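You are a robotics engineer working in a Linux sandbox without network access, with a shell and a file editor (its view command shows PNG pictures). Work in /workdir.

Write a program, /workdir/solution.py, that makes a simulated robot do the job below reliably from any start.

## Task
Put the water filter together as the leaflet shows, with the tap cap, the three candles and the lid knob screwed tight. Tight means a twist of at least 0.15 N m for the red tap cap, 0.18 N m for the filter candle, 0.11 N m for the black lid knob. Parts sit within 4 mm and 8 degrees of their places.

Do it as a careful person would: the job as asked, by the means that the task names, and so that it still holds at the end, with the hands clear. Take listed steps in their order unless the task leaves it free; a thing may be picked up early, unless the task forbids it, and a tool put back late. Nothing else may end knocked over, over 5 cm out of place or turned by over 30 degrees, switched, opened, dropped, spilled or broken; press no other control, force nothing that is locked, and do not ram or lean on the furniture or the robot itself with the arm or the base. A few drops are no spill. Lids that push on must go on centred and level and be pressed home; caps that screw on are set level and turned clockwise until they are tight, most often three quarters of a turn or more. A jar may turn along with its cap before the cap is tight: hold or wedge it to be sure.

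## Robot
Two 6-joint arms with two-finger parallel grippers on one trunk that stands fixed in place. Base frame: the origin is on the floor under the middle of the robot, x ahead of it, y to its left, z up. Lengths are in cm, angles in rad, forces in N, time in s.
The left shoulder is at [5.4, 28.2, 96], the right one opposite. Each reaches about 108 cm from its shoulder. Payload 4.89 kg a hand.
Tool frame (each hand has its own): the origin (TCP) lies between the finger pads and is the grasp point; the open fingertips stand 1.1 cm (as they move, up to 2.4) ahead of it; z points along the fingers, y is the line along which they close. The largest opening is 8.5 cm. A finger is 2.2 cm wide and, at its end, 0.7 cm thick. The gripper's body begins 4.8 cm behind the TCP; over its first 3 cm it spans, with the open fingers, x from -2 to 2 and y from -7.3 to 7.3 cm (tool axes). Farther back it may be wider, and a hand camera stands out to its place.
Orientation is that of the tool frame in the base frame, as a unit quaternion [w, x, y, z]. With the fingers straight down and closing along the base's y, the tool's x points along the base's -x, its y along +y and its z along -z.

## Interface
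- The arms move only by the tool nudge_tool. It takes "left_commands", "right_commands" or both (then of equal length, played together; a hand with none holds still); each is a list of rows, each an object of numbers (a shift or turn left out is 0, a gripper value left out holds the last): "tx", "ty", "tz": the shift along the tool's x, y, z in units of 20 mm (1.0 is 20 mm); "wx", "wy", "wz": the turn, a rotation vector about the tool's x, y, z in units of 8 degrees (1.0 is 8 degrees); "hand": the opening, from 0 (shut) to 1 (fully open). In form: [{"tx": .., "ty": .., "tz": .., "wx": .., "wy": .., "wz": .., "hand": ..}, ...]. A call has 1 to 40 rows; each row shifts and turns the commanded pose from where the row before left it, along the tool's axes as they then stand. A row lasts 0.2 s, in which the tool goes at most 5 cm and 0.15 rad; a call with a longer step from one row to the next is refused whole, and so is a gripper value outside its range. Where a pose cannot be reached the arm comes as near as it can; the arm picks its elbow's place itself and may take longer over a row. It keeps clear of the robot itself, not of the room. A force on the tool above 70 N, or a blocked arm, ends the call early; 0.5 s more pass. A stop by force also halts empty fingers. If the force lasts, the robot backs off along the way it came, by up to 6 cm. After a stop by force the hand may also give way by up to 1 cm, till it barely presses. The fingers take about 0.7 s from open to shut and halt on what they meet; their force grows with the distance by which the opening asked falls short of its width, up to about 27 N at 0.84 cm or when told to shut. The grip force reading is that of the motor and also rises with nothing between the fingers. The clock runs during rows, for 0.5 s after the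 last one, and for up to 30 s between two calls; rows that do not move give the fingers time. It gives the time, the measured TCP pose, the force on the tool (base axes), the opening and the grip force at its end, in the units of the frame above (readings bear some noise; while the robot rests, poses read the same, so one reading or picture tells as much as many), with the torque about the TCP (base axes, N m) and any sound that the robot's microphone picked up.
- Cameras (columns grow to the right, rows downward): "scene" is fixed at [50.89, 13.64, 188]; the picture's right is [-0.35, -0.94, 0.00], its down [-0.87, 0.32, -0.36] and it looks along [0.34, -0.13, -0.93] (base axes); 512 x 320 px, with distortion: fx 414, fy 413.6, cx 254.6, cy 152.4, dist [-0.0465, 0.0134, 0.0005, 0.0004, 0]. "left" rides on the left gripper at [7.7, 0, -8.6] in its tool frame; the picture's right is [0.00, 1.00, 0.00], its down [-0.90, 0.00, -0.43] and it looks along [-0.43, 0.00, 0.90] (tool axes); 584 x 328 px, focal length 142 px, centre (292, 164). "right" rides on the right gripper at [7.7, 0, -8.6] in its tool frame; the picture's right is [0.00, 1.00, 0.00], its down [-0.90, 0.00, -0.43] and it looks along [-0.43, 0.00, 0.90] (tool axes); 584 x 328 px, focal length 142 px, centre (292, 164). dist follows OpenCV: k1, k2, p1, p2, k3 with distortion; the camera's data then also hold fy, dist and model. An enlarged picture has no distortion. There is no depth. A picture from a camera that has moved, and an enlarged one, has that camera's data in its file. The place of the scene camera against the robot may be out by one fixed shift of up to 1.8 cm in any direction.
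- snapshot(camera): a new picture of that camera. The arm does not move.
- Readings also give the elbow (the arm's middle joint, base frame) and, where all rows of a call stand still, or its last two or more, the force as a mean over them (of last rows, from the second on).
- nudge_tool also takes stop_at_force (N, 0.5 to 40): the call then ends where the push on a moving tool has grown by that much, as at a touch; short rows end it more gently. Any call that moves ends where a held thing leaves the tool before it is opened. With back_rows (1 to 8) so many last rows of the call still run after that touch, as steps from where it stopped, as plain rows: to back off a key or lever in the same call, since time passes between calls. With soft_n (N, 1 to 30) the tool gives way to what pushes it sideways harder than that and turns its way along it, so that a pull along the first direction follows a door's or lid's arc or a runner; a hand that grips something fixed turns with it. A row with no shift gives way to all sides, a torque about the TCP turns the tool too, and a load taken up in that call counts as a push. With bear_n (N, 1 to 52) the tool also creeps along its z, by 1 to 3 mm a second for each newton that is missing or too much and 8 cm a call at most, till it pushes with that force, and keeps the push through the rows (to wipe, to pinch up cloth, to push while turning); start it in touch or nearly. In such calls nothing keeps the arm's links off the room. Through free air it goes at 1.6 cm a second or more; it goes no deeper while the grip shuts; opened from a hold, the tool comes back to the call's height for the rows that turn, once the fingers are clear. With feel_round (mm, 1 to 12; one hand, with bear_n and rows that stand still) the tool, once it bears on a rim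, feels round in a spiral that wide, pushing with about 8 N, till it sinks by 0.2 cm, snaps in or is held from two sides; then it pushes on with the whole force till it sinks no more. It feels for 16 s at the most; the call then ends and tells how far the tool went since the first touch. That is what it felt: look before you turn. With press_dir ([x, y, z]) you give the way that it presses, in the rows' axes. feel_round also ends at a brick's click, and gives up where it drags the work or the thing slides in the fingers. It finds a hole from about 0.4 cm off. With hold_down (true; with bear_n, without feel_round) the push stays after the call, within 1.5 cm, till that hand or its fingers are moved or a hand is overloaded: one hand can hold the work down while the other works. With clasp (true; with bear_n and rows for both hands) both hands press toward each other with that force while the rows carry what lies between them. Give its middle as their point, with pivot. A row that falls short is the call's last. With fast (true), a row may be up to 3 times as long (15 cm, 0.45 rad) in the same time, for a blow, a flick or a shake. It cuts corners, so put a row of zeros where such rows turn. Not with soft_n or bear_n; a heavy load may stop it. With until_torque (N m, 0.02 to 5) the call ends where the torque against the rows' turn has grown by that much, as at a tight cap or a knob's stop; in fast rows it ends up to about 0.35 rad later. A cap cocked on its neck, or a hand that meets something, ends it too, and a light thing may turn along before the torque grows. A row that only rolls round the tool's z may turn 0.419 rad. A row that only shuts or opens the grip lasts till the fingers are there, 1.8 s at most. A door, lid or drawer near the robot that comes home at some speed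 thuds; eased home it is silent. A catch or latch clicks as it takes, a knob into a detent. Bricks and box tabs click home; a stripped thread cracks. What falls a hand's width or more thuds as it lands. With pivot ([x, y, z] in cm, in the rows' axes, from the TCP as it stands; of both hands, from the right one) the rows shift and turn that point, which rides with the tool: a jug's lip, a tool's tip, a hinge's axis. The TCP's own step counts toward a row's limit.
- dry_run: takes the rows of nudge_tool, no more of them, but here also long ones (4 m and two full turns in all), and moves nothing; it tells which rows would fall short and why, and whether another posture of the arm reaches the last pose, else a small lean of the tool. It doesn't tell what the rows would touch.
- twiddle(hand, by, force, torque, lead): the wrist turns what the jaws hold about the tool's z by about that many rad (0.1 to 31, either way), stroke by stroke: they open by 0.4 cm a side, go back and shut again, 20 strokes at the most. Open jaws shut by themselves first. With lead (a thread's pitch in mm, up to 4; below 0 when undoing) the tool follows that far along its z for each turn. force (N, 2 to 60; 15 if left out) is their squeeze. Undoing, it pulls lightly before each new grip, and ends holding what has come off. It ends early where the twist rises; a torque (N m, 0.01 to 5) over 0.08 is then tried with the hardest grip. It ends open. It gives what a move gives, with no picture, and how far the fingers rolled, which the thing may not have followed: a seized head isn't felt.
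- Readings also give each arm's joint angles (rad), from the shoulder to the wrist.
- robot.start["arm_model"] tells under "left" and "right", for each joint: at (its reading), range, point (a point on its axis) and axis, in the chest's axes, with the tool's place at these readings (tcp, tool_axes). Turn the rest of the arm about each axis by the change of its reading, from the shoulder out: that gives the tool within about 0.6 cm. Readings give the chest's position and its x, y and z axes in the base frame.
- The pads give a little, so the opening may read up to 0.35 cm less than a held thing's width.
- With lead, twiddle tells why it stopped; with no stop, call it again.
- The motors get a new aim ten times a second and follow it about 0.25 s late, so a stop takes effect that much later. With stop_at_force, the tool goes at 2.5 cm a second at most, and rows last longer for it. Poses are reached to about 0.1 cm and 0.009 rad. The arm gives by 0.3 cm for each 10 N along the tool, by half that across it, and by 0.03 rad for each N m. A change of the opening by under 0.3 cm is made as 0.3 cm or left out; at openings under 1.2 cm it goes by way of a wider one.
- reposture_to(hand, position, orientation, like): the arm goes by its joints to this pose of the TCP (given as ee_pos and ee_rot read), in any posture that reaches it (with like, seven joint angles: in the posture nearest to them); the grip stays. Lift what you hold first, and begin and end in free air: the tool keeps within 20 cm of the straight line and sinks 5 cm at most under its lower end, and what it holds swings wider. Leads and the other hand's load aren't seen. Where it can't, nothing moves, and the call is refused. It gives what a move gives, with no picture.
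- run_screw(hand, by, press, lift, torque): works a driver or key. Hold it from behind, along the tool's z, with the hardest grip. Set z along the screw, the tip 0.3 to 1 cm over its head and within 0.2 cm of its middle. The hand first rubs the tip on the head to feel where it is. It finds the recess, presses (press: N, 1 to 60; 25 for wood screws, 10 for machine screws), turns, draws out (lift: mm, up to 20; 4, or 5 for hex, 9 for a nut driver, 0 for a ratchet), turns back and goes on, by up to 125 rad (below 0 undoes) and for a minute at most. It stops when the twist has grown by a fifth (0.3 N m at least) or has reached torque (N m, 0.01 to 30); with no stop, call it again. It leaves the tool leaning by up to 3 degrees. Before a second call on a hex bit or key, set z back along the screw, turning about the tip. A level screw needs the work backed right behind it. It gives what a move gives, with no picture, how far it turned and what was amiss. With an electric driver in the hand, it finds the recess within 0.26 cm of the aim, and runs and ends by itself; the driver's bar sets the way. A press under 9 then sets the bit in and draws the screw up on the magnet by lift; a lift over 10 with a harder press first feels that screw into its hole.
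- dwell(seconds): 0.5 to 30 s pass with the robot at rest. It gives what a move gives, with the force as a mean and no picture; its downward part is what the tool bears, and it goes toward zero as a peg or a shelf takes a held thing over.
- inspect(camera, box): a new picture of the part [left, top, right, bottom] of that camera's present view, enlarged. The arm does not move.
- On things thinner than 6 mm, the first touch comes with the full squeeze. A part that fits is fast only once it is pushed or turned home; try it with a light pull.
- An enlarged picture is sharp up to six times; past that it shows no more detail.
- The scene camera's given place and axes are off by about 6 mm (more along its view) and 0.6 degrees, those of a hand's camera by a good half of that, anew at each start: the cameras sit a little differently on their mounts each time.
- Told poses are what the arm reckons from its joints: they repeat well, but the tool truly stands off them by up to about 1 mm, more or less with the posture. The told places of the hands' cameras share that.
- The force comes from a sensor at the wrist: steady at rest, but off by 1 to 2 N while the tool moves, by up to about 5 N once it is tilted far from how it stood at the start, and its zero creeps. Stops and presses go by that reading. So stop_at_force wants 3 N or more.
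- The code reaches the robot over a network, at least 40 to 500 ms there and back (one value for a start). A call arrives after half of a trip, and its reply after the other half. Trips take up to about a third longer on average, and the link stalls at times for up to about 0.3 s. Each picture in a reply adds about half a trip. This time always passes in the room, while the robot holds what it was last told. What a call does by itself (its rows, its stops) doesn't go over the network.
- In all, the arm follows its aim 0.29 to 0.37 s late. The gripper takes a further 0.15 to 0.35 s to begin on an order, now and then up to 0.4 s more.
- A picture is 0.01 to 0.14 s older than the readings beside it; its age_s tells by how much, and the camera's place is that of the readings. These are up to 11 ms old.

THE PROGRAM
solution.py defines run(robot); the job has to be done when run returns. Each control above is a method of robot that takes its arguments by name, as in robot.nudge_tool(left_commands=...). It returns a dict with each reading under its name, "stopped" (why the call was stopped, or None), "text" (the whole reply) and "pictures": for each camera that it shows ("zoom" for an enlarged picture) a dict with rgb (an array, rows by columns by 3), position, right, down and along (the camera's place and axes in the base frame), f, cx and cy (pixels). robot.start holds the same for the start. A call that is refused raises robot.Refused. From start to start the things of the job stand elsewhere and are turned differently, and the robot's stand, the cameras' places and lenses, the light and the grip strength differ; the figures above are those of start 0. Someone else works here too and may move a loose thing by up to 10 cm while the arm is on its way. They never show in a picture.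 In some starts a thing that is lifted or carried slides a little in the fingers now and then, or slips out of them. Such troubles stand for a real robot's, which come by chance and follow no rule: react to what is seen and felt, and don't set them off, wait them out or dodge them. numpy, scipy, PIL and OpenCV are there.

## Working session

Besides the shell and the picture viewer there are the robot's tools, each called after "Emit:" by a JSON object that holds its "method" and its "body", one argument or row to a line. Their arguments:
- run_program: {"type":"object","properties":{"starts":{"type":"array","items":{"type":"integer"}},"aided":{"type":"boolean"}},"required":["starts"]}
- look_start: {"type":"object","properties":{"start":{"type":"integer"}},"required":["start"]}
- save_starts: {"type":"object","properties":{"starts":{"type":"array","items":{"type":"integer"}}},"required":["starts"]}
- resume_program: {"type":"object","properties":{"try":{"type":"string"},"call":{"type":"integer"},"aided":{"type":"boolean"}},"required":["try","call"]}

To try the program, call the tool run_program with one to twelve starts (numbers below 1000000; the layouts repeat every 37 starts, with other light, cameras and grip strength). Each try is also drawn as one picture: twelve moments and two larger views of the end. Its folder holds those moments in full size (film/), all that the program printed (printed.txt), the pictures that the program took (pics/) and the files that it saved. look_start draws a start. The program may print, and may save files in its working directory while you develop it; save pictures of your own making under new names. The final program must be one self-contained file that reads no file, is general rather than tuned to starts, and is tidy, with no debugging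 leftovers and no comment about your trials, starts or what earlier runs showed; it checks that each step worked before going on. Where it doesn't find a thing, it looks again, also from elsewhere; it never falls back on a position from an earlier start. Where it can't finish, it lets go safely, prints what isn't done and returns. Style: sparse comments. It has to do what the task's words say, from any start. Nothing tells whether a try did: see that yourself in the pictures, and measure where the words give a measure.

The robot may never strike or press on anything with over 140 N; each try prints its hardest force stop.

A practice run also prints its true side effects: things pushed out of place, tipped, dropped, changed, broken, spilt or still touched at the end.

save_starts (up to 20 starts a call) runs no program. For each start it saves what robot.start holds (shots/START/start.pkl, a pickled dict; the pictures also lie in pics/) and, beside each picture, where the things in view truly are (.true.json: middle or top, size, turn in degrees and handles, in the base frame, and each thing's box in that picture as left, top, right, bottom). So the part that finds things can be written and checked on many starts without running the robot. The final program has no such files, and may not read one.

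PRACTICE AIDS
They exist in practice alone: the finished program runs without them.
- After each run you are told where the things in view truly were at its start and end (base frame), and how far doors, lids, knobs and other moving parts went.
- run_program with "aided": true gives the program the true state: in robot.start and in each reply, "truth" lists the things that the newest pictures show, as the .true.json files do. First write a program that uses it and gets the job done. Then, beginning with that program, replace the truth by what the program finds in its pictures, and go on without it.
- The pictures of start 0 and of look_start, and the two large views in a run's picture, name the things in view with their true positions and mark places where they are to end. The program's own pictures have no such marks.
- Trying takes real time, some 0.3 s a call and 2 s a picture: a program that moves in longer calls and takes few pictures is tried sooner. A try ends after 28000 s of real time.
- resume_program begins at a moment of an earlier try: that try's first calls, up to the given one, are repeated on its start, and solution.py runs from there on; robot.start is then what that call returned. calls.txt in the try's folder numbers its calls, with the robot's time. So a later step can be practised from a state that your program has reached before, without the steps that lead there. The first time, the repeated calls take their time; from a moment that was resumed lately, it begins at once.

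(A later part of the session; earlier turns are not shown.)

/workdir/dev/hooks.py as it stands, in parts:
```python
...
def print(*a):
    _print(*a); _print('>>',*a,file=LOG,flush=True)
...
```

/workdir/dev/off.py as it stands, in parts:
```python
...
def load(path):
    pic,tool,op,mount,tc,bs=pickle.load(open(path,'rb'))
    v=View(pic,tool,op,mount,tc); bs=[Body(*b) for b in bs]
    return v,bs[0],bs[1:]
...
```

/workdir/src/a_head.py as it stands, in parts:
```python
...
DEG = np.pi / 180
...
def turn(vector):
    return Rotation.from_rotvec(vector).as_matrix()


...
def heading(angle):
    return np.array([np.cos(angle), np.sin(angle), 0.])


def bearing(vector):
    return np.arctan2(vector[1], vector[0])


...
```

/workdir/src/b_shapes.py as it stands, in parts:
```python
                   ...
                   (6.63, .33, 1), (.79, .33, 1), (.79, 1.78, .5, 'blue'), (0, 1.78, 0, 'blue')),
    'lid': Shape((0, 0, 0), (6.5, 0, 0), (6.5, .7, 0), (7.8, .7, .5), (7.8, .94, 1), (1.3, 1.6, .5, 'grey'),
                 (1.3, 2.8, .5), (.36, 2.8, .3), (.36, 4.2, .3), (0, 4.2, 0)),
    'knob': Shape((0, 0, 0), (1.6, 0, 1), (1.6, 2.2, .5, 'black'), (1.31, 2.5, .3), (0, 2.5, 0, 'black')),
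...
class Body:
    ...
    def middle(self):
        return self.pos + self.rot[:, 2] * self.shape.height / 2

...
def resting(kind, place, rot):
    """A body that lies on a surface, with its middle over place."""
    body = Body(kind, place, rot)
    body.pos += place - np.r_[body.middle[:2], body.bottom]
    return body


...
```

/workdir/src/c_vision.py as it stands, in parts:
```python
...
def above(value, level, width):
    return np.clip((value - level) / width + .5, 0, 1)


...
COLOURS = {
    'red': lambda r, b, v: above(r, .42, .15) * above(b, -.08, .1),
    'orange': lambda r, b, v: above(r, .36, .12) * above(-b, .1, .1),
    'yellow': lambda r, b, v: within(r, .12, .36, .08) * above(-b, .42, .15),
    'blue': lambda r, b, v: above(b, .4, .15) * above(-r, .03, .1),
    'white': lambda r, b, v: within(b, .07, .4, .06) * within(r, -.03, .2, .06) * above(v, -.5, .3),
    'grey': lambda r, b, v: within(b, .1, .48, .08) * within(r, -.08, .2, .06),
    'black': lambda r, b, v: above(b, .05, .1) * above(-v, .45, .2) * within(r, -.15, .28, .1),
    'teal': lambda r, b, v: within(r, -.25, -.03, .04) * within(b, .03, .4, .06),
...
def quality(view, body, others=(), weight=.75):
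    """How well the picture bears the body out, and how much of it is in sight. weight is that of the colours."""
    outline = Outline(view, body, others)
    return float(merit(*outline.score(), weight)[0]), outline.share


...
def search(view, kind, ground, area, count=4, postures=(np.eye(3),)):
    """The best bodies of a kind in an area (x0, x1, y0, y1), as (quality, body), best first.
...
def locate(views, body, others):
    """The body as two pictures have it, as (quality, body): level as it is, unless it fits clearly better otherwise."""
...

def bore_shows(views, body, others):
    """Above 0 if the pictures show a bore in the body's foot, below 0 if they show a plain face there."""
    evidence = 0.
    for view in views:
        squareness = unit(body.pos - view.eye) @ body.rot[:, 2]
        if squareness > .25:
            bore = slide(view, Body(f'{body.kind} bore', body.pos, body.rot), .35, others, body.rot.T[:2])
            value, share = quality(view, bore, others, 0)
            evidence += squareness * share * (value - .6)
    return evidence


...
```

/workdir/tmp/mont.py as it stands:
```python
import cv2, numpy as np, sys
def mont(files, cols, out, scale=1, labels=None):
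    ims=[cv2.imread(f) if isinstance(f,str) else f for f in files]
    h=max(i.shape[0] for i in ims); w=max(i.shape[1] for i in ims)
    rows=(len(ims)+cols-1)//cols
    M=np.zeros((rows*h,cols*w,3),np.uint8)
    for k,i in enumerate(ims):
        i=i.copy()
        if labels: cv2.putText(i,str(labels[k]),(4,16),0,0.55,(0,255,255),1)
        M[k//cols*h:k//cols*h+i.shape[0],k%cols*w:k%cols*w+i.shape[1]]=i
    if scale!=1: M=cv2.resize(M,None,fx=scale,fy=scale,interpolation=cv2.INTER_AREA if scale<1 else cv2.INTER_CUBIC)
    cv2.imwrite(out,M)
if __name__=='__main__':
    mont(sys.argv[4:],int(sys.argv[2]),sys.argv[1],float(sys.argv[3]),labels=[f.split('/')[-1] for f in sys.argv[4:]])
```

```bash
cd /workdir && for s in 0 8 6; do echo "--- $s"; tac runs/042_start$s/log.txt | sed '/DROP/q' | tac | grep -v -E " around |examine2|sightings" | head -24 | cut -c1-170; done
```

```text
--- 0
>> DROP candle at [90.68 -2.94 91.84]
>> Setback: dropped.
318 onseat candle [90.89 -2.01 88.7 ] lean 0.0 0.03 1.00 [-1.05  0.05  1.2 ]
325 examine candle [86.51 -4.15 88.8 ] lean 90.0 0.64 [88.72 -1.31 88.8 ] [0.11 0.14 0.11 0.35 0.64 0.14 0.11 0.1  0.1  0.1  0.08 0.07 0.12 0.12 0.06 0.1  0.06 0.08 0.14 
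325 EX candle True [88.72 -1.31 88.8 ] lean 90 truth [88.7, -1.3, 88.8] tilt 90
325 tip candle [88.72 -1.31 88.8 ] 90.00 52.07 35.00 False 59.23
328 measure candle [86.43 -4.09 88.8 ] lean 90.0 0.73 0.96 [-0.08  0.06 -0.  ]
>> Setback: the fingers do not stand round the candle.
338 examine candle [86.56 -4.13 88.8 ] lean 90.0 0.64 [88.83 -1.33 88.8 ] [0.09 0.1  0.1  0.34 0.64 0.15 0.13 0.09 0.1  0.09 0.07 0.05 0.11 0.09 0.06 0.06 0.06 0.11 0.12 
338 EX candle True [88.83 -1.33 88.8 ] lean 90 truth [88.8, -1.3, 88.8] tilt 90
338 tip candle [88.83 -1.33 88.8 ] 90.00 51.03 35.00 False 60.88
340 measure candle [86.51 -4.06 88.8 ] lean 90.0 0.74 0.96 [-0.05  0.07 -0.  ]
>> Setback: the fingers do not stand round the candle.
350 examine candle [86.58 -4.17 88.8 ] lean 90.0 0.42 [88.6  -1.19 88.8 ] [0.1  0.11 0.1  0.38 0.42 0.14 0.13 0.1  0.07 0.08 0.08 0.05 0.11 0.11 0.08 0.1  0.13 0.08 0.09 
350 EX candle True [88.6  -1.19 88.8 ] lean 90 truth [88.8, -1.3, 88.8] tilt 90
350 tip candle [88.6  -1.19 88.8 ] 90.00 55.80 17.50 False 65.65
352 measure candle [86.5  -4.08 88.8 ] lean 90.0 0.76 0.97 [-0.08  0.08 -0.  ]
>> Setback: the fingers do not stand round the candle.
362 examine candle [86.58 -4.09 88.8 ] lean 90.0 0.48 [88.66 -1.15 88.8 ] [0.11 0.1  0.12 0.37 0.48 0.14 0.12 0.1  0.09 0.09 0.08 0.04 0.12 0.12 0.05 0.11 0.13 0.11 0.09 
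362 EX candle True [88.66 -1.15 88.8 ] lean 90 truth [88.8, -1.3, 88.8] tilt 90
362 tip candle [88.66 -1.15 88.8 ] 90.00 54.68 17.50 False 65.64
364 measure candle [86.47 -4.1  88.8 ] lean 90.0 0.77 0.97 [-0.12 -0.01 -0.  ]
>> Setback: the fingers do not stand round the candle.
>> Stopped: the fingers do not stand round the candle. Not done: candle, candle, candle, ring, upper tank, sieve, lid, knob.
--- 8
>> DROP candle at [ 76.87 -20.63  83.21]
>> Setback: dropped.
467 examine candle [ 76.64 -22.64  75.8 ] lean 90.0 0.72 [ 76.49 -19.04  75.8 ] [0.11 0.1  0.08 0.15 0.13 0.46 0.72 0.11 0.07 0.05 0.17 0.07 0.07 0.08 0.16 0.18 0.06 0.07
467 EX candle True [ 76.49 -19.04  75.8 ] lean 90 truth [76.5, -19.1, 75.8] tilt 90
467 tip candle [ 76.49 -19.04  75.8 ] 90.00 -87.49 0.00 False 67.57
470 measure candle [ 76.62 -22.64  75.8 ] lean 90.0 0.76 1.00 [-0.02 -0.01 -0.  ]
>> Setback: the fingers do not stand round the candle.
481 examine candle [ 76.42 -22.65  75.8 ] lean 90.0 0.70 [ 75.98 -19.08  75.8 ] [0.11 0.09 0.07 0.15 0.09 0.28 0.7  0.16 0.08 0.05 0.19 0.06 0.07 0.08 0.13 0.23 0.06 0.07
481 EX candle True [ 75.98 -19.08  75.8 ] lean 90 truth [75.9, -19.1, 75.8] tilt 90
481 tip candle [ 75.98 -19.08  75.8 ] 90.00 -82.98 0.00 False 67.52
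483 measure candle [ 76.38 -22.66  75.8 ] lean 90.0 0.78 1.00 [-0.04 -0.01 -0.  ]
>> Setback: the fingers do not stand round the candle.
494 examine candle [ 76.41 -22.66  75.8 ] lean 90.0 0.69 [ 75.97 -19.09  75.8 ] [0.1  0.07 0.07 0.14 0.1  0.22 0.69 0.16 0.08 0.08 0.06 0.07 0.09 0.07 0.13 0.24 0.06 0.08
494 EX candle True [ 75.97 -19.09  75.8 ] lean 90 truth [75.9, -19.1, 75.8] tilt 90
494 tip candle [ 75.97 -19.09  75.8 ] 90.00 -82.92 0.00 False 65.87
496 measure candle [ 76.38 -22.67  75.8 ] lean 90.0 0.77 1.00 [-0.04 -0.   -0.  ]
>> Setback: the fingers do not stand round the candle.
507 examine candle [ 77.47 -22.53  75.8 ] lean 90.0 0.71 [ 77.02 -18.96  75.8 ] [0.09 0.08 0.09 0.17 0.14 0.31 0.71 0.18 0.07 0.05 0.13 0.07 0.08 0.07 0.13 0.23 0.07 0.08
507 EX candle True [ 77.02 -18.96  75.8 ] lean 90 truth [77.0, -19.0, 75.8] tilt 90
507 tip candle [ 77.02 -18.96  75.8 ] 90.00 -82.78 0.00 False 74.12
509 measure candle [ 77.46 -22.5   75.8 ] lean 90.0 0.78 0.92 [-0.01  0.03 -0.  ]
>> Setback: the fingers do not stand round the candle.
>> Stopped: the fingers do not stand round the candle. Not done: candle, candle, ring, upper tank, sieve, lid, knob.
>> real 1288 cpu 134
--- 6
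>> DROP washer at [86.08 16.97 85.01]
>> Setback: dropped.
213 examine washer [85.65 21.57 74.  ] lean 0.0 0.80 [85.65 21.57 74.25] [0.8  0.1  0.17 0.22 0.18 0.13 0.18 0.22 0.2  0.13 0.76]
213 EX washer True [85.65 21.57 74.25] lean 0 truth [85.8, 21.5, 74.2] tilt 180
215 measure plate [84.57 -3.11 85.7 ] lean 0.0 0.76 1.00 [ 0.01 -0.    0.  ]
216 measure stud [88.57 -2.75 87.  ] lean 0.0 0.69 1.00 [ 0. -0.  0.]
216 plan washer 4.62 [-5. -0. 15.] 0
219 measure washer [85.69 21.56 74.  ] lean 0.0 0.81 1.00 [ 0.03 -0.01 -0.  ]
223 measure washer [85.65 21.55 74.  ] lean 0.0 0.78 1.00 [-0.04 -0.   -0.  ]
224 width 2.53 3.0
>> Setback: the fingers did not close on the washer.
>>    [225 nudge_tool] stopped in row 4 (left hand): the held thing left the tool; the commanded pose is now the measured one
232 examine washer [85.78 21.55 74.  ] lean 0.0 0.80 [85.78 21.55 74.25] [0.8  0.11 0.17 0.19 0.18 0.12 0.17 0.28 0.2  0.11 0.77]
232 EX washer True [85.78 21.55 74.25] lean 0 truth [85.9, 21.5, 74.2] tilt 180
234 measure plate [84.57 -3.11 85.7 ] lean 0.0 0.78 1.00 [ 0.01  0.01 -0.  ]
235 measure stud [88.57 -2.74 87.  ] lean 0.0 0.72 1.00 [0.   0.01 0.  ]
235 plan washer 4.62 [35. -0. 15.] 0
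237 measure washer [85.8  21.54 74.  ] lean 0.0 0.80 1.00 [ 0.03 -0.01 -0.  ]
241 measure washer [85.79 21.53 74.  ] lean 0.0 0.72 1.00 [-0.01 -0.02 -0.  ]
242 width 2.55 3.1
>> Setback: the fingers did not close on the washer.
251 examine washer [85.82 21.56 74.  ] lean 0.0 0.78 [85.82 21.56 74.25] [0.78 0.11 0.16 0.19 0.17 0.1  0.16 0.26 0.22 0.09 0.74]
251 EX washer True [85.82 21.56 74.25] lean 0 truth [85.9, 21.5, 74.2] tilt 180
253 measure plate [84.56 -3.07 85.7 ] lean 0.0 0.78 1.00 [-0.02  0.04 -0.  ]
```

```bash
cd /workdir && for s in 15 3 10; do echo "--- $s"; tac runs/042_start$s/log.txt | sed '/DROP/q' | tac | grep -v -E " around |examine2" | head -13 | cut -c1-200; done; grep -E "EX " runs/042_start3/log.txt | tail -32 | head -12; grep -A12 "DROP ring" runs/042_start15/log.txt | grep -v around | cut -c1-150;  grep -E "width|EX ring|plan ring" runs/042_start15/log.txt | grep -A1 ring | cut -c1-150
```

```text
--- 15
>> DROP lid at [ 83.13   2.03 100.07]
>> Setback: dropped.
744 onseat lid [85.43 -2.87 97.36] lean 0.4 0.49 0.88 [ 0.22 -0.25 -0.2 ]
744 seated lid [ 0.22 -0.25 -0.2 ] 0.38
745 measure lid [85.43 -2.87 97.35] lean 0.2 0.67 0.88 [ 0.    0.   -0.01]
745 seated lid [ 0.22 -0.25 -0.21] 0.19
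== step 14 knob call 745 t 1529
748 measure lid [85.32 -2.83 97.56] lean 0.0 0.75 1.00 [ 0.11 -0.21 -0.  ]
748 plan knob 1.75 [-8. 68. 15.] 0
750 measure knob [ 93.95 -40.22  74.  ] lean 0.0 0.80 1.00 [-0.07  0.12 -0.  ]
753 measure knob [ 93.95 -40.21  74.  ] lean 0.0 0.67 1.00 [ 0.01  0.   -0.  ]
754 width 3.11 24.0
756 load knob [ 94.13 -40.17  75.32] lean 1.0 0.72 0.66 [-0.08  0.02  0.24]
--- 3
>> DROP candle at [ 86.02 -17.29  86.19]
>> Setback: dropped.
507 sightings candle [(np.float64(0.66), array([95.04, -1.52, 90.6 ]), 0), (np.float64(0.57), array([109.33, -13.36,  75.8 ]), 90), (np.float64(0.5), array([108.35,   7.81,  77.6 ]), 0), (np.float64(0
511 examine candle [109.12 -14.08  74.26] lean 85.2 0.16 [112.71 -14.2   74.56] [0.16 0.16 0.14 0.08 0.07 0.07 0.1  0.09 0.08 0.09 0.13 0.1  0.07 0.1  0.07 0.12 0.1  0.09 0.1  0.13]
511 EX candle False [109.33 -13.36  75.8 ] lean 90 truth [89.7, -20.7, 77.0] tilt 73
515 examine candle [108.44   5.69  75.8 ] lean 90.0 0.01 [110.21   8.82  75.8 ] [0.   0.   0.   0.   0.01 0.   0.   0.   0.   0.   0.   0.   0.01 0.   0.   0.   0.   0.   0.   0.  ]
515 EX candle False [108.35   7.81  77.6 ] lean 0 truth [94.6, -1.7, 91.1] tilt 0
519 examine candle [ 85.8  -19.81  76.13] lean 90.0 0.24 [ 89.4  -19.92  76.13] [0.11 0.24 0.1  0.08 0.08 0.09 0.09 0.07 0.13 0.11 0.14 0.1  0.05 0.07 0.09 0.09 0.11 0.12 0.14 0.04]
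519 EX candle False [ 89.34 -20.92  76.13] lean 90 truth [89.7, -20.7, 77.0] tilt 73
523 examine candle [ 86.19 -19.51  76.08] lean 82.6 0.37 [ 89.53 -20.77  76.55] [0.14 0.25 0.12 0.1  0.08 0.1  0.08 0.06 0.07 0.04 0.08 0.05 0.09 0.06 0.1  0.13 0.1  0.08 0.37 0.07]
523 EX candle False [ 87.04 -20.55  77.93] lean 0 truth [89.7, -20.7, 77.0] tilt 73
527 examine candle [108.52   4.39  75.8 ] lean 90.0 0.01 [107.92   7.94  75.8 ] [0.   0.   0.   0.01 0.01 0.01 0.01 0.   0.   0.   0.   0.   0.   0.   0.   0.   0.   0.01 0.   0.  ]
527 EX candle False [110.24   8.08  75.8 ] lean 90 truth [94.6, -1.7, 91.1] tilt 0
--- 10
>> DROP cartridge at [82.89 -3.3  87.95]
>> Setback: dropped.
151 onseat cartridge [83.31 -2.37 78.62] lean 1.9 0.07 1.00 [-0.56 -0.2   1.22]
154 sightings cartridge [(0.39, array([ 72.15, -21.48,  77.37]), 0), (np.float64(0.39), array([109.77, -41.98,  76.25]), 90), (0.38, array([ 75.56, -16.56,  77.37]), 0), (np.float64(0.38), array([109.
158 examine cartridge [114.81 -43.3   76.25] lean 90.0 0.20 [111.65 -42.11  76.25] [0.11 0.12 0.08 0.13 0.1  0.15 0.18 0.11 0.08 0.2 ]
158 EX cartridge False [109.77 -41.98  76.25] lean 90 truth [83.7, -6.4, 80.3] tilt 80
162 examine cartridge [108.53 -17.38  76.25] lean 90.0 0.24 [109.16 -14.06  76.25] [0.23 0.21 0.12 0.18 0.18 0.24 0.21 0.12 0.11 0.12]
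162 EX cartridge False [109.85 -12.33  76.25] lean 90 truth [83.7, -6.4, 80.3] tilt 80
166 sightings cartridge [(0.42, array([66.76, 21.8 , 78.68]), 0), (0.4, array([ 86.26, -10.93,  76.25]), 90), (np.float64(0.36), array([68.37, 20.48, 77.55]), 90), (0.33, array([93.24, 20.77, 77.55]),
170 examine cartridge [65.7  23.25 77.55] lean 90.0 0.09 [69.08 23.32 77.55] [0.05 0.09 0.07 0.06 0.05 0.08 0.07 0.05 0.09 0.05]
170 EX cartridge False [66.76 21.8  78.68] lean 0 truth [83.7, -6.4, 80.3] tilt 80
174 examine cartridge [84.   -8.28 74.  ] lean 0.0 0.09 [84.   -8.28 77.37] [0.09 0.08 0.04 0.03 0.07 0.06 0.04 0.05 0.04 0.08]
174 EX cartridge False [ 86.26 -10.93  76.25] lean 90 truth [83.7, -6.4, 80.3] tilt 80
761 EX candle False [109.5   -6.17  75.8 ] lean 90 truth [94.6, -1.7, 91.1] tilt 0
765 EX candle False [106.56  -1.69  77.6 ] lean 0 truth [94.6, -1.7, 91.1] tilt 0
769 EX candle False [108.68 -18.95  75.8 ] lean 90 truth [89.7, -20.7, 77.0] tilt 73
777 EX candle False [106.56 -15.89  75.8 ] lean 90 truth [89.7, -20.7, 77.0] tilt 73
781 EX candle False [90.95 -0.94 90.6 ] lean 180 truth [94.6, -1.7, 91.1] tilt 0
785 EX candle False [92.26  2.63 88.8 ] lean 90 truth [89.4, 2.9, 91.1] tilt 0
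789 EX candle False [113.09  -6.6   75.8 ] lean 90 truth [94.6, -1.7, 91.1] tilt 0
798 EX candle False [109.23 -13.34  75.8 ] lean 90 truth [89.7, -20.7, 77.0] tilt 73
802 EX candle False [108.08   7.79  77.6 ] lean 0 truth [94.6, -1.7, 91.1] tilt 0
806 EX candle False [111.48 -13.17  75.8 ] lean 90 truth [89.7, -20.7, 77.0] tilt 73
810 EX candle False [ 89.26 -20.94  76.13] lean 90 truth [89.7, -20.7, 77.0] tilt 73
814 EX candle False [110.71   9.93  75.8 ] lean 90 truth [94.6, -1.7, 91.1] tilt 0
>> DROP ring at [82.23 12.55 95.56]
>> Setback: dropped.
575 sightings ring [(0.63, array([78.93, 15.89, 75.74]), 0), (0.61, array([79.03, 15.85, 75.74]), 0), (0.17, array([85.  , -1.87, 87.44]), 0), (np.flo
579 examine ring [78.48 16.1  74.8 ] lean 2.9 0.65 [78.49 16.08 75.24] [0.65]
579 examine2 ring [78.48 16.1  74.8 ] lean 2.9
579 EX ring True [78.49 16.08 75.24] lean 3 truth [78.9, 15.7, 75.3] tilt 6
581 measure plate [85.16 -2.53 85.7 ] lean 0.0 0.76 0.82 [-0.03 -0.03 -0.  ]
581 plan ring 9.96 [-110.   89.    0.] 1
558 plan ring 6.30 [  8. -91.   0.] -1
566 width 0.73 23.9
579 EX ring True [78.49 16.08 75.24] lean 3 truth [78.9, 15.7, 75.3] tilt 6
581 plan ring 9.96 [-110.   89.    0.] 1
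589 width 0.00 13.7
598 EX ring True [78.21 16.45 74.68] lean 1 truth [78.4, 15.9, 75.4] tilt 7
600 plan ring 15.40 [-119.   89.    5.] 1
607 width 0.00 19.1
616 EX ring True [78.54 16.18 75.59] lean 4 truth [78.5, 16.1, 75.4] tilt 7
618 plan ring 8.07 [-70. -91.   0.] -1
625 width 0.80 23.9
```

```bash
cd /workdir && ls runs/042_start15/ | grep -E "lid" ; ls runs/042_start3 | grep candle | tail -60 | head -12; ls runs/042_start10 | grep cartridge | head
```

```text
v1085_measure_lid.jpg
v1098_measure_lid.jpg
v1130_measure_lid.jpg
v1303_measure_lid.jpg
v1315_measure_lid.jpg
v732_measure_lid.jpg
v735_measure_lid.jpg
v738_load_lid.jpg
v744_onseat_lid.jpg
v745_measure_lid.jpg
v748_measure_lid.jpg
v760_measure_lid.jpg
v941_measure_lid.jpg
v953_measure_lid.jpg
v769_examine2_candle.jpg
v769_examine_candle.jpg
v777_examine2_candle.jpg
v777_examine_candle.jpg
v781_examine2_candle.jpg
v781_examine_candle.jpg
v785_examine2_candle.jpg
v785_examine_candle.jpg
v789_examine2_candle.jpg
v789_examine_candle.jpg
v798_examine2_candle.jpg
v798_examine_candle.jpg
v139_measure_cartridge.jpg
v142_measure_cartridge.jpg
v145_load_cartridge.jpg
v151_onseat_cartridge.jpg
v158_examine2_cartridge.jpg
v158_examine_cartridge.jpg
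v162_examine2_cartridge.jpg
v162_examine_cartridge.jpg
v170_examine2_cartridge.jpg
v170_examine_cartridge.jpg
```

```bash
cd /workdir && python3 tmp/mont.py tmp/m.png 3 0.8 runs/042_start15/v744_onseat_lid.jpg runs/042_start15/v745_measure_lid.jpg runs/042_start15/v748_measure_lid.jpg runs/042_start3/v523_examine_candle.jpg runs/042_start3/v523_examine2_candle.jpg runs/042_start10/v151_onseat_cartridge.jpg runs/042_start0/v325_examine_candle.jpg runs/042_start12/v351_examine_candle.jpg runs/042_start8/v467_examine_candle.jpg; cat dev/off.py; grep -h -E "measure lid" runs/041*/log.txt | cut -c1-100 | tail -12
```

```text
import glob,pickle,sys
src=''.join(open(f).read() for f in sorted(glob.glob('/workdir/src/*.py')))
exec(src)
np.set_printoptions(precision=3,suppress=True,linewidth=200)
sys.path.insert(0,'/workdir/tmp')
from mont import mont
def load(path):
    pic,tool,op,mount,tc,bs=pickle.load(open(path,'rb'))
    v=View(pic,tool,op,mount,tc); bs=[Body(*b) for b in bs]
    return v,bs[0],bs[1:]
def draw(v,b,others=(),s=2,gamma=.6):
    im=cv2.resize((255*(v.rgb[...,::-1]/255.)**gamma).astype('u1'),None,fx=s,fy=s,interpolation=cv2.INTER_CUBIC)
    for bb in (b if isinstance(b,list) else [b]):
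        for p in Outline(v,bb,others).pixels: cv2.circle(im,(int(((p[0]+.5)*s-.5)*16),int(((p[1]+.5)*s-.5)*16)),14,(255,0,255),-1,cv2.LINE_AA,4)
    return im
615 measure lid [87.89 -2.52 97.56] lean 0.0 0.88 1.00 [-0.01  0.2   0.  ]
627 measure lid [87.86 -2.44 97.56] lean 0.0 0.85 0.87 [-0.02  0.09 -0.  ]
781 measure lid [69.58 15.85 74.  ] lean 0.0 0.84 0.94 [-0.07 -0.03 -0.  ]
784 measure lid [69.58 15.84 74.  ] lean 0.0 0.84 0.88 [-0.01 -0.   -0.  ]
797 measure lid [85.69 -3.59 97.6 ] lean 1.2 0.80 0.87 [-0.03 -0.03  0.04]
800 measure lid [85.79 -3.73 97.56] lean 0.0 0.87 1.00 [ 0.1  -0.16  0.  ]
812 measure lid [85.92 -3.69 97.56] lean 0.0 0.88 0.85 [ 0.13  0.03 -0.  ]
615 measure lid [69.77 17.85 74.  ] lean 0.0 0.88 0.94 [-0.08  0.01  0.  ]
618 measure lid [69.76 17.83 74.  ] lean 0.0 0.86 0.88 [-0.01 -0.02 -0.  ]
631 measure lid [83.91 -3.65 97.61] lean 0.1 0.81 0.90 [0.01 0.02 0.05]
634 measure lid [83.91 -3.56 97.56] lean 0.0 0.86 1.00 [0.04 0.06 0.  ]
646 measure lid [83.92 -3.54 97.56] lean 0.0 0.85 0.82 [ 0.02  0.02 -0.  ]
```

View /workdir/tmp/m.png

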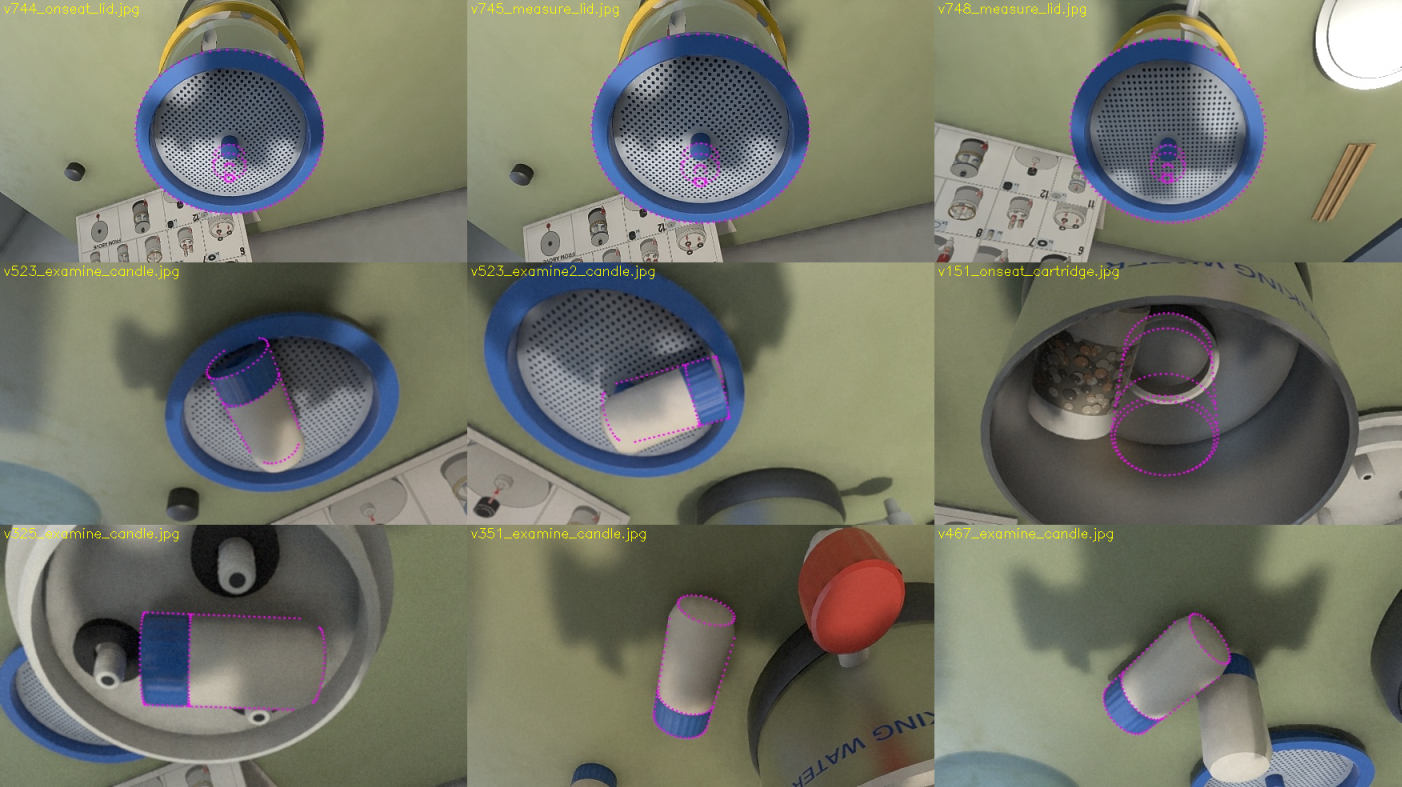

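```bash
cd /workdir && cp -r src tmp/src_042 && python3 - <<'E'
s=open('src/b_shapes.py').read()
s=s.replace("(7.8, .94, 1), (1.3, 1.6, .5, 'grey'),\n                 (1.3, 2.8, .5),","(7.8, .94, 1), (6.6, 1.06, 0, 'steel'),\n                 (1.3, 1.6, .5, 'steel'), (1.3, 2.8, .5),")
open('src/b_shapes.py','w').write(s)
s=open('src/c_vision.py').read()
s=s.replace("""    'black': lambda""","""    'steel': lambda r, b, v: COLOURS['grey'](r, b, v) - 3 * above(b, .68, .1),
    'black': lambda""")
old=s[s.index("def bore_shows"):]
s=s.replace("def bore_shows",'''def identify(views, guesses, others):
    """The best of the guesses as (quality, body). The likeliest are also tried leaning, as if propped on something."""
    found = sorted((locate(views, guess, others) for guess in guesses), key=lambda f: -f[0])
    for (_, body), way in product(found[:3], np.arange(4) * np.pi / 2):
        lean = turn((.3 if body.shape.small else .13) * heading(bearing(body.rot[:, 2]) + way))
        value, guess = locate(views, resting(body.kind, np.r_[body.middle[:2], body.bottom], lean @ body.rot), others)
        found.append((value - .04, guess))
    return max(found, key=lambda f: f[0])


def bore_shows''')
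open('src/c_vision.py','w').write(s)
E
cat > tmp/t_ident.py <<'E'
exec(open('/workdir/dev/off.py').read())
import re,time
for run,ns in [('042_start3',[519,523,810]),('042_start15',[579,598,616]),('042_start0',[325,350]),('042_start12',[351]),('042_start6',[213]),('042_start8',[467])]:
    log=open(f'runs/{run}/log.txt').read()
    for n in ns:
        v,b,o=load(f'runs/{run}/v{n:03d}.pkl'); v2,_,_=load(f'runs/{run}/v{n:03d}b.pkl')
        place=np.r_[b.middle[:2], {'042_start3':74.33,'042_start0':87.}.get(run,75.3 if run=='042_start15' else 74)]
        t=time.time()
        val,g=identify([v,v2],[resting(b.kind,place,r) for r in b.shape.postures],o)
        print(run,n,'%.2f'%val,g.middle,'lean %.0f'%(g.lean/DEG),'t %.1f'%(time.time()-t),re.search(r'\n%d EX .*'%n,log)[0][5:])
for f in ['042_start15/v744','042_start15/v745','042_start15/v748','042_start15/v732','042_start15/v738']+[x[5:-4].rsplit('_',2)[0] for x in sorted(glob.glob('runs/041_start*/v*_measure_lid.jpg'))[::3]]:
    v,b,o=load('runs/'+f+'.pkl'); print(f,'%.2f %.2f'%(quality(v,b,o)[0],quality(v,b,o,.3)[0]),end=' | ')
E
python3 tmp/t_ident.py
```

```text
042_start3 519 0.60 [ 89.706 -20.75   76.966] lean 73 t 10.1 EX candle False [ 89.34 -20.92  76.13] lean 90 truth [89.7, -20.7, 77.0] tilt 73
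042_start3 523 0.58 [ 89.735 -20.762  76.965] lean 73 t 9.5 EX candle False [ 87.04 -20.55  77.93] lean 0 truth [89.7, -20.7, 77.0] tilt 73
042_start3 810 0.27 [ 89.33  -19.978  76.13 ] lean 90 t 10.2 EX candle False [ 89.26 -20.94  76.13] lean 90 truth [89.7, -20.7, 77.0] tilt 73
042_start15 579 0.87 [78.858 15.859 75.302] lean 6 t 2.2 EX ring True [78.49 16.08 75.24] lean 3 truth [78.9, 15.7, 75.3] tilt 6
042_start15 598 0.77 [78.353 16.116 75.021] lean 4 t 2.2 EX ring True [78.21 16.45 74.68] lean 1 truth [78.4, 15.9, 75.4] tilt 7
042_start15 616 0.72 [78.39  16.289 74.696] lean 2 t 2.2 EX ring True [78.54 16.18 75.59] lean 4 truth [78.5, 16.1, 75.4] tilt 7
042_start0 325 0.64 [88.725 -1.31  88.8  ] lean 90 t 10.6 EX candle True [88.72 -1.31 88.8 ] lean 90 truth [88.7, -1.3, 88.8] tilt 90
042_start0 350 0.63 [88.802 -1.337 88.8  ] lean 90 t 10.9 EX candle True [88.6  -1.19 88.8 ] lean 90 truth [88.8, -1.3, 88.8] tilt 90
042_start12 351 0.77 [ 74.629 -10.054  75.8  ] lean 90 t 9.9 EX candle True [ 74.63 -10.05  75.8 ] lean 90 truth [74.6, -10.0, 75.8] tilt 90
042_start6 213 0.80 [85.655 21.565 74.25 ] lean 0 t 6.7 EX washer True [85.65 21.57 74.25] lean 0 truth [85.8, 21.5, 74.2] tilt 180
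042_start8 467 0.71 [ 76.487 -19.039  75.8  ] lean 90 t 9.4 EX candle True [ 76.49 -19.04  75.8 ] lean 90 truth [76.5, -19.1, 75.8] tilt 90
042_start15/v744 -0.53 0.28 | 042_start15/v745 -0.53 0.27 | 042_start15/v748 -0.41 0.34 | 042_start15/v732 0.88 0.88 | 042_start15/v738 0.89 0.89 | 041_start11/v571 0.85 0.85 | 041_start11/v590 0.89 0.89 | 041_start12/v700 0.87 0.87 | 041_start12/v728 0.79 0.80 | 041_start37/v612 0.80 0.80 | 041_start4/v781 0.84 0.84 | 041_start4/v800 0.87 0.87 | 041_start40/v618 0.86 0.86 | 041_start40/v646 0.83 0.84 | 
```

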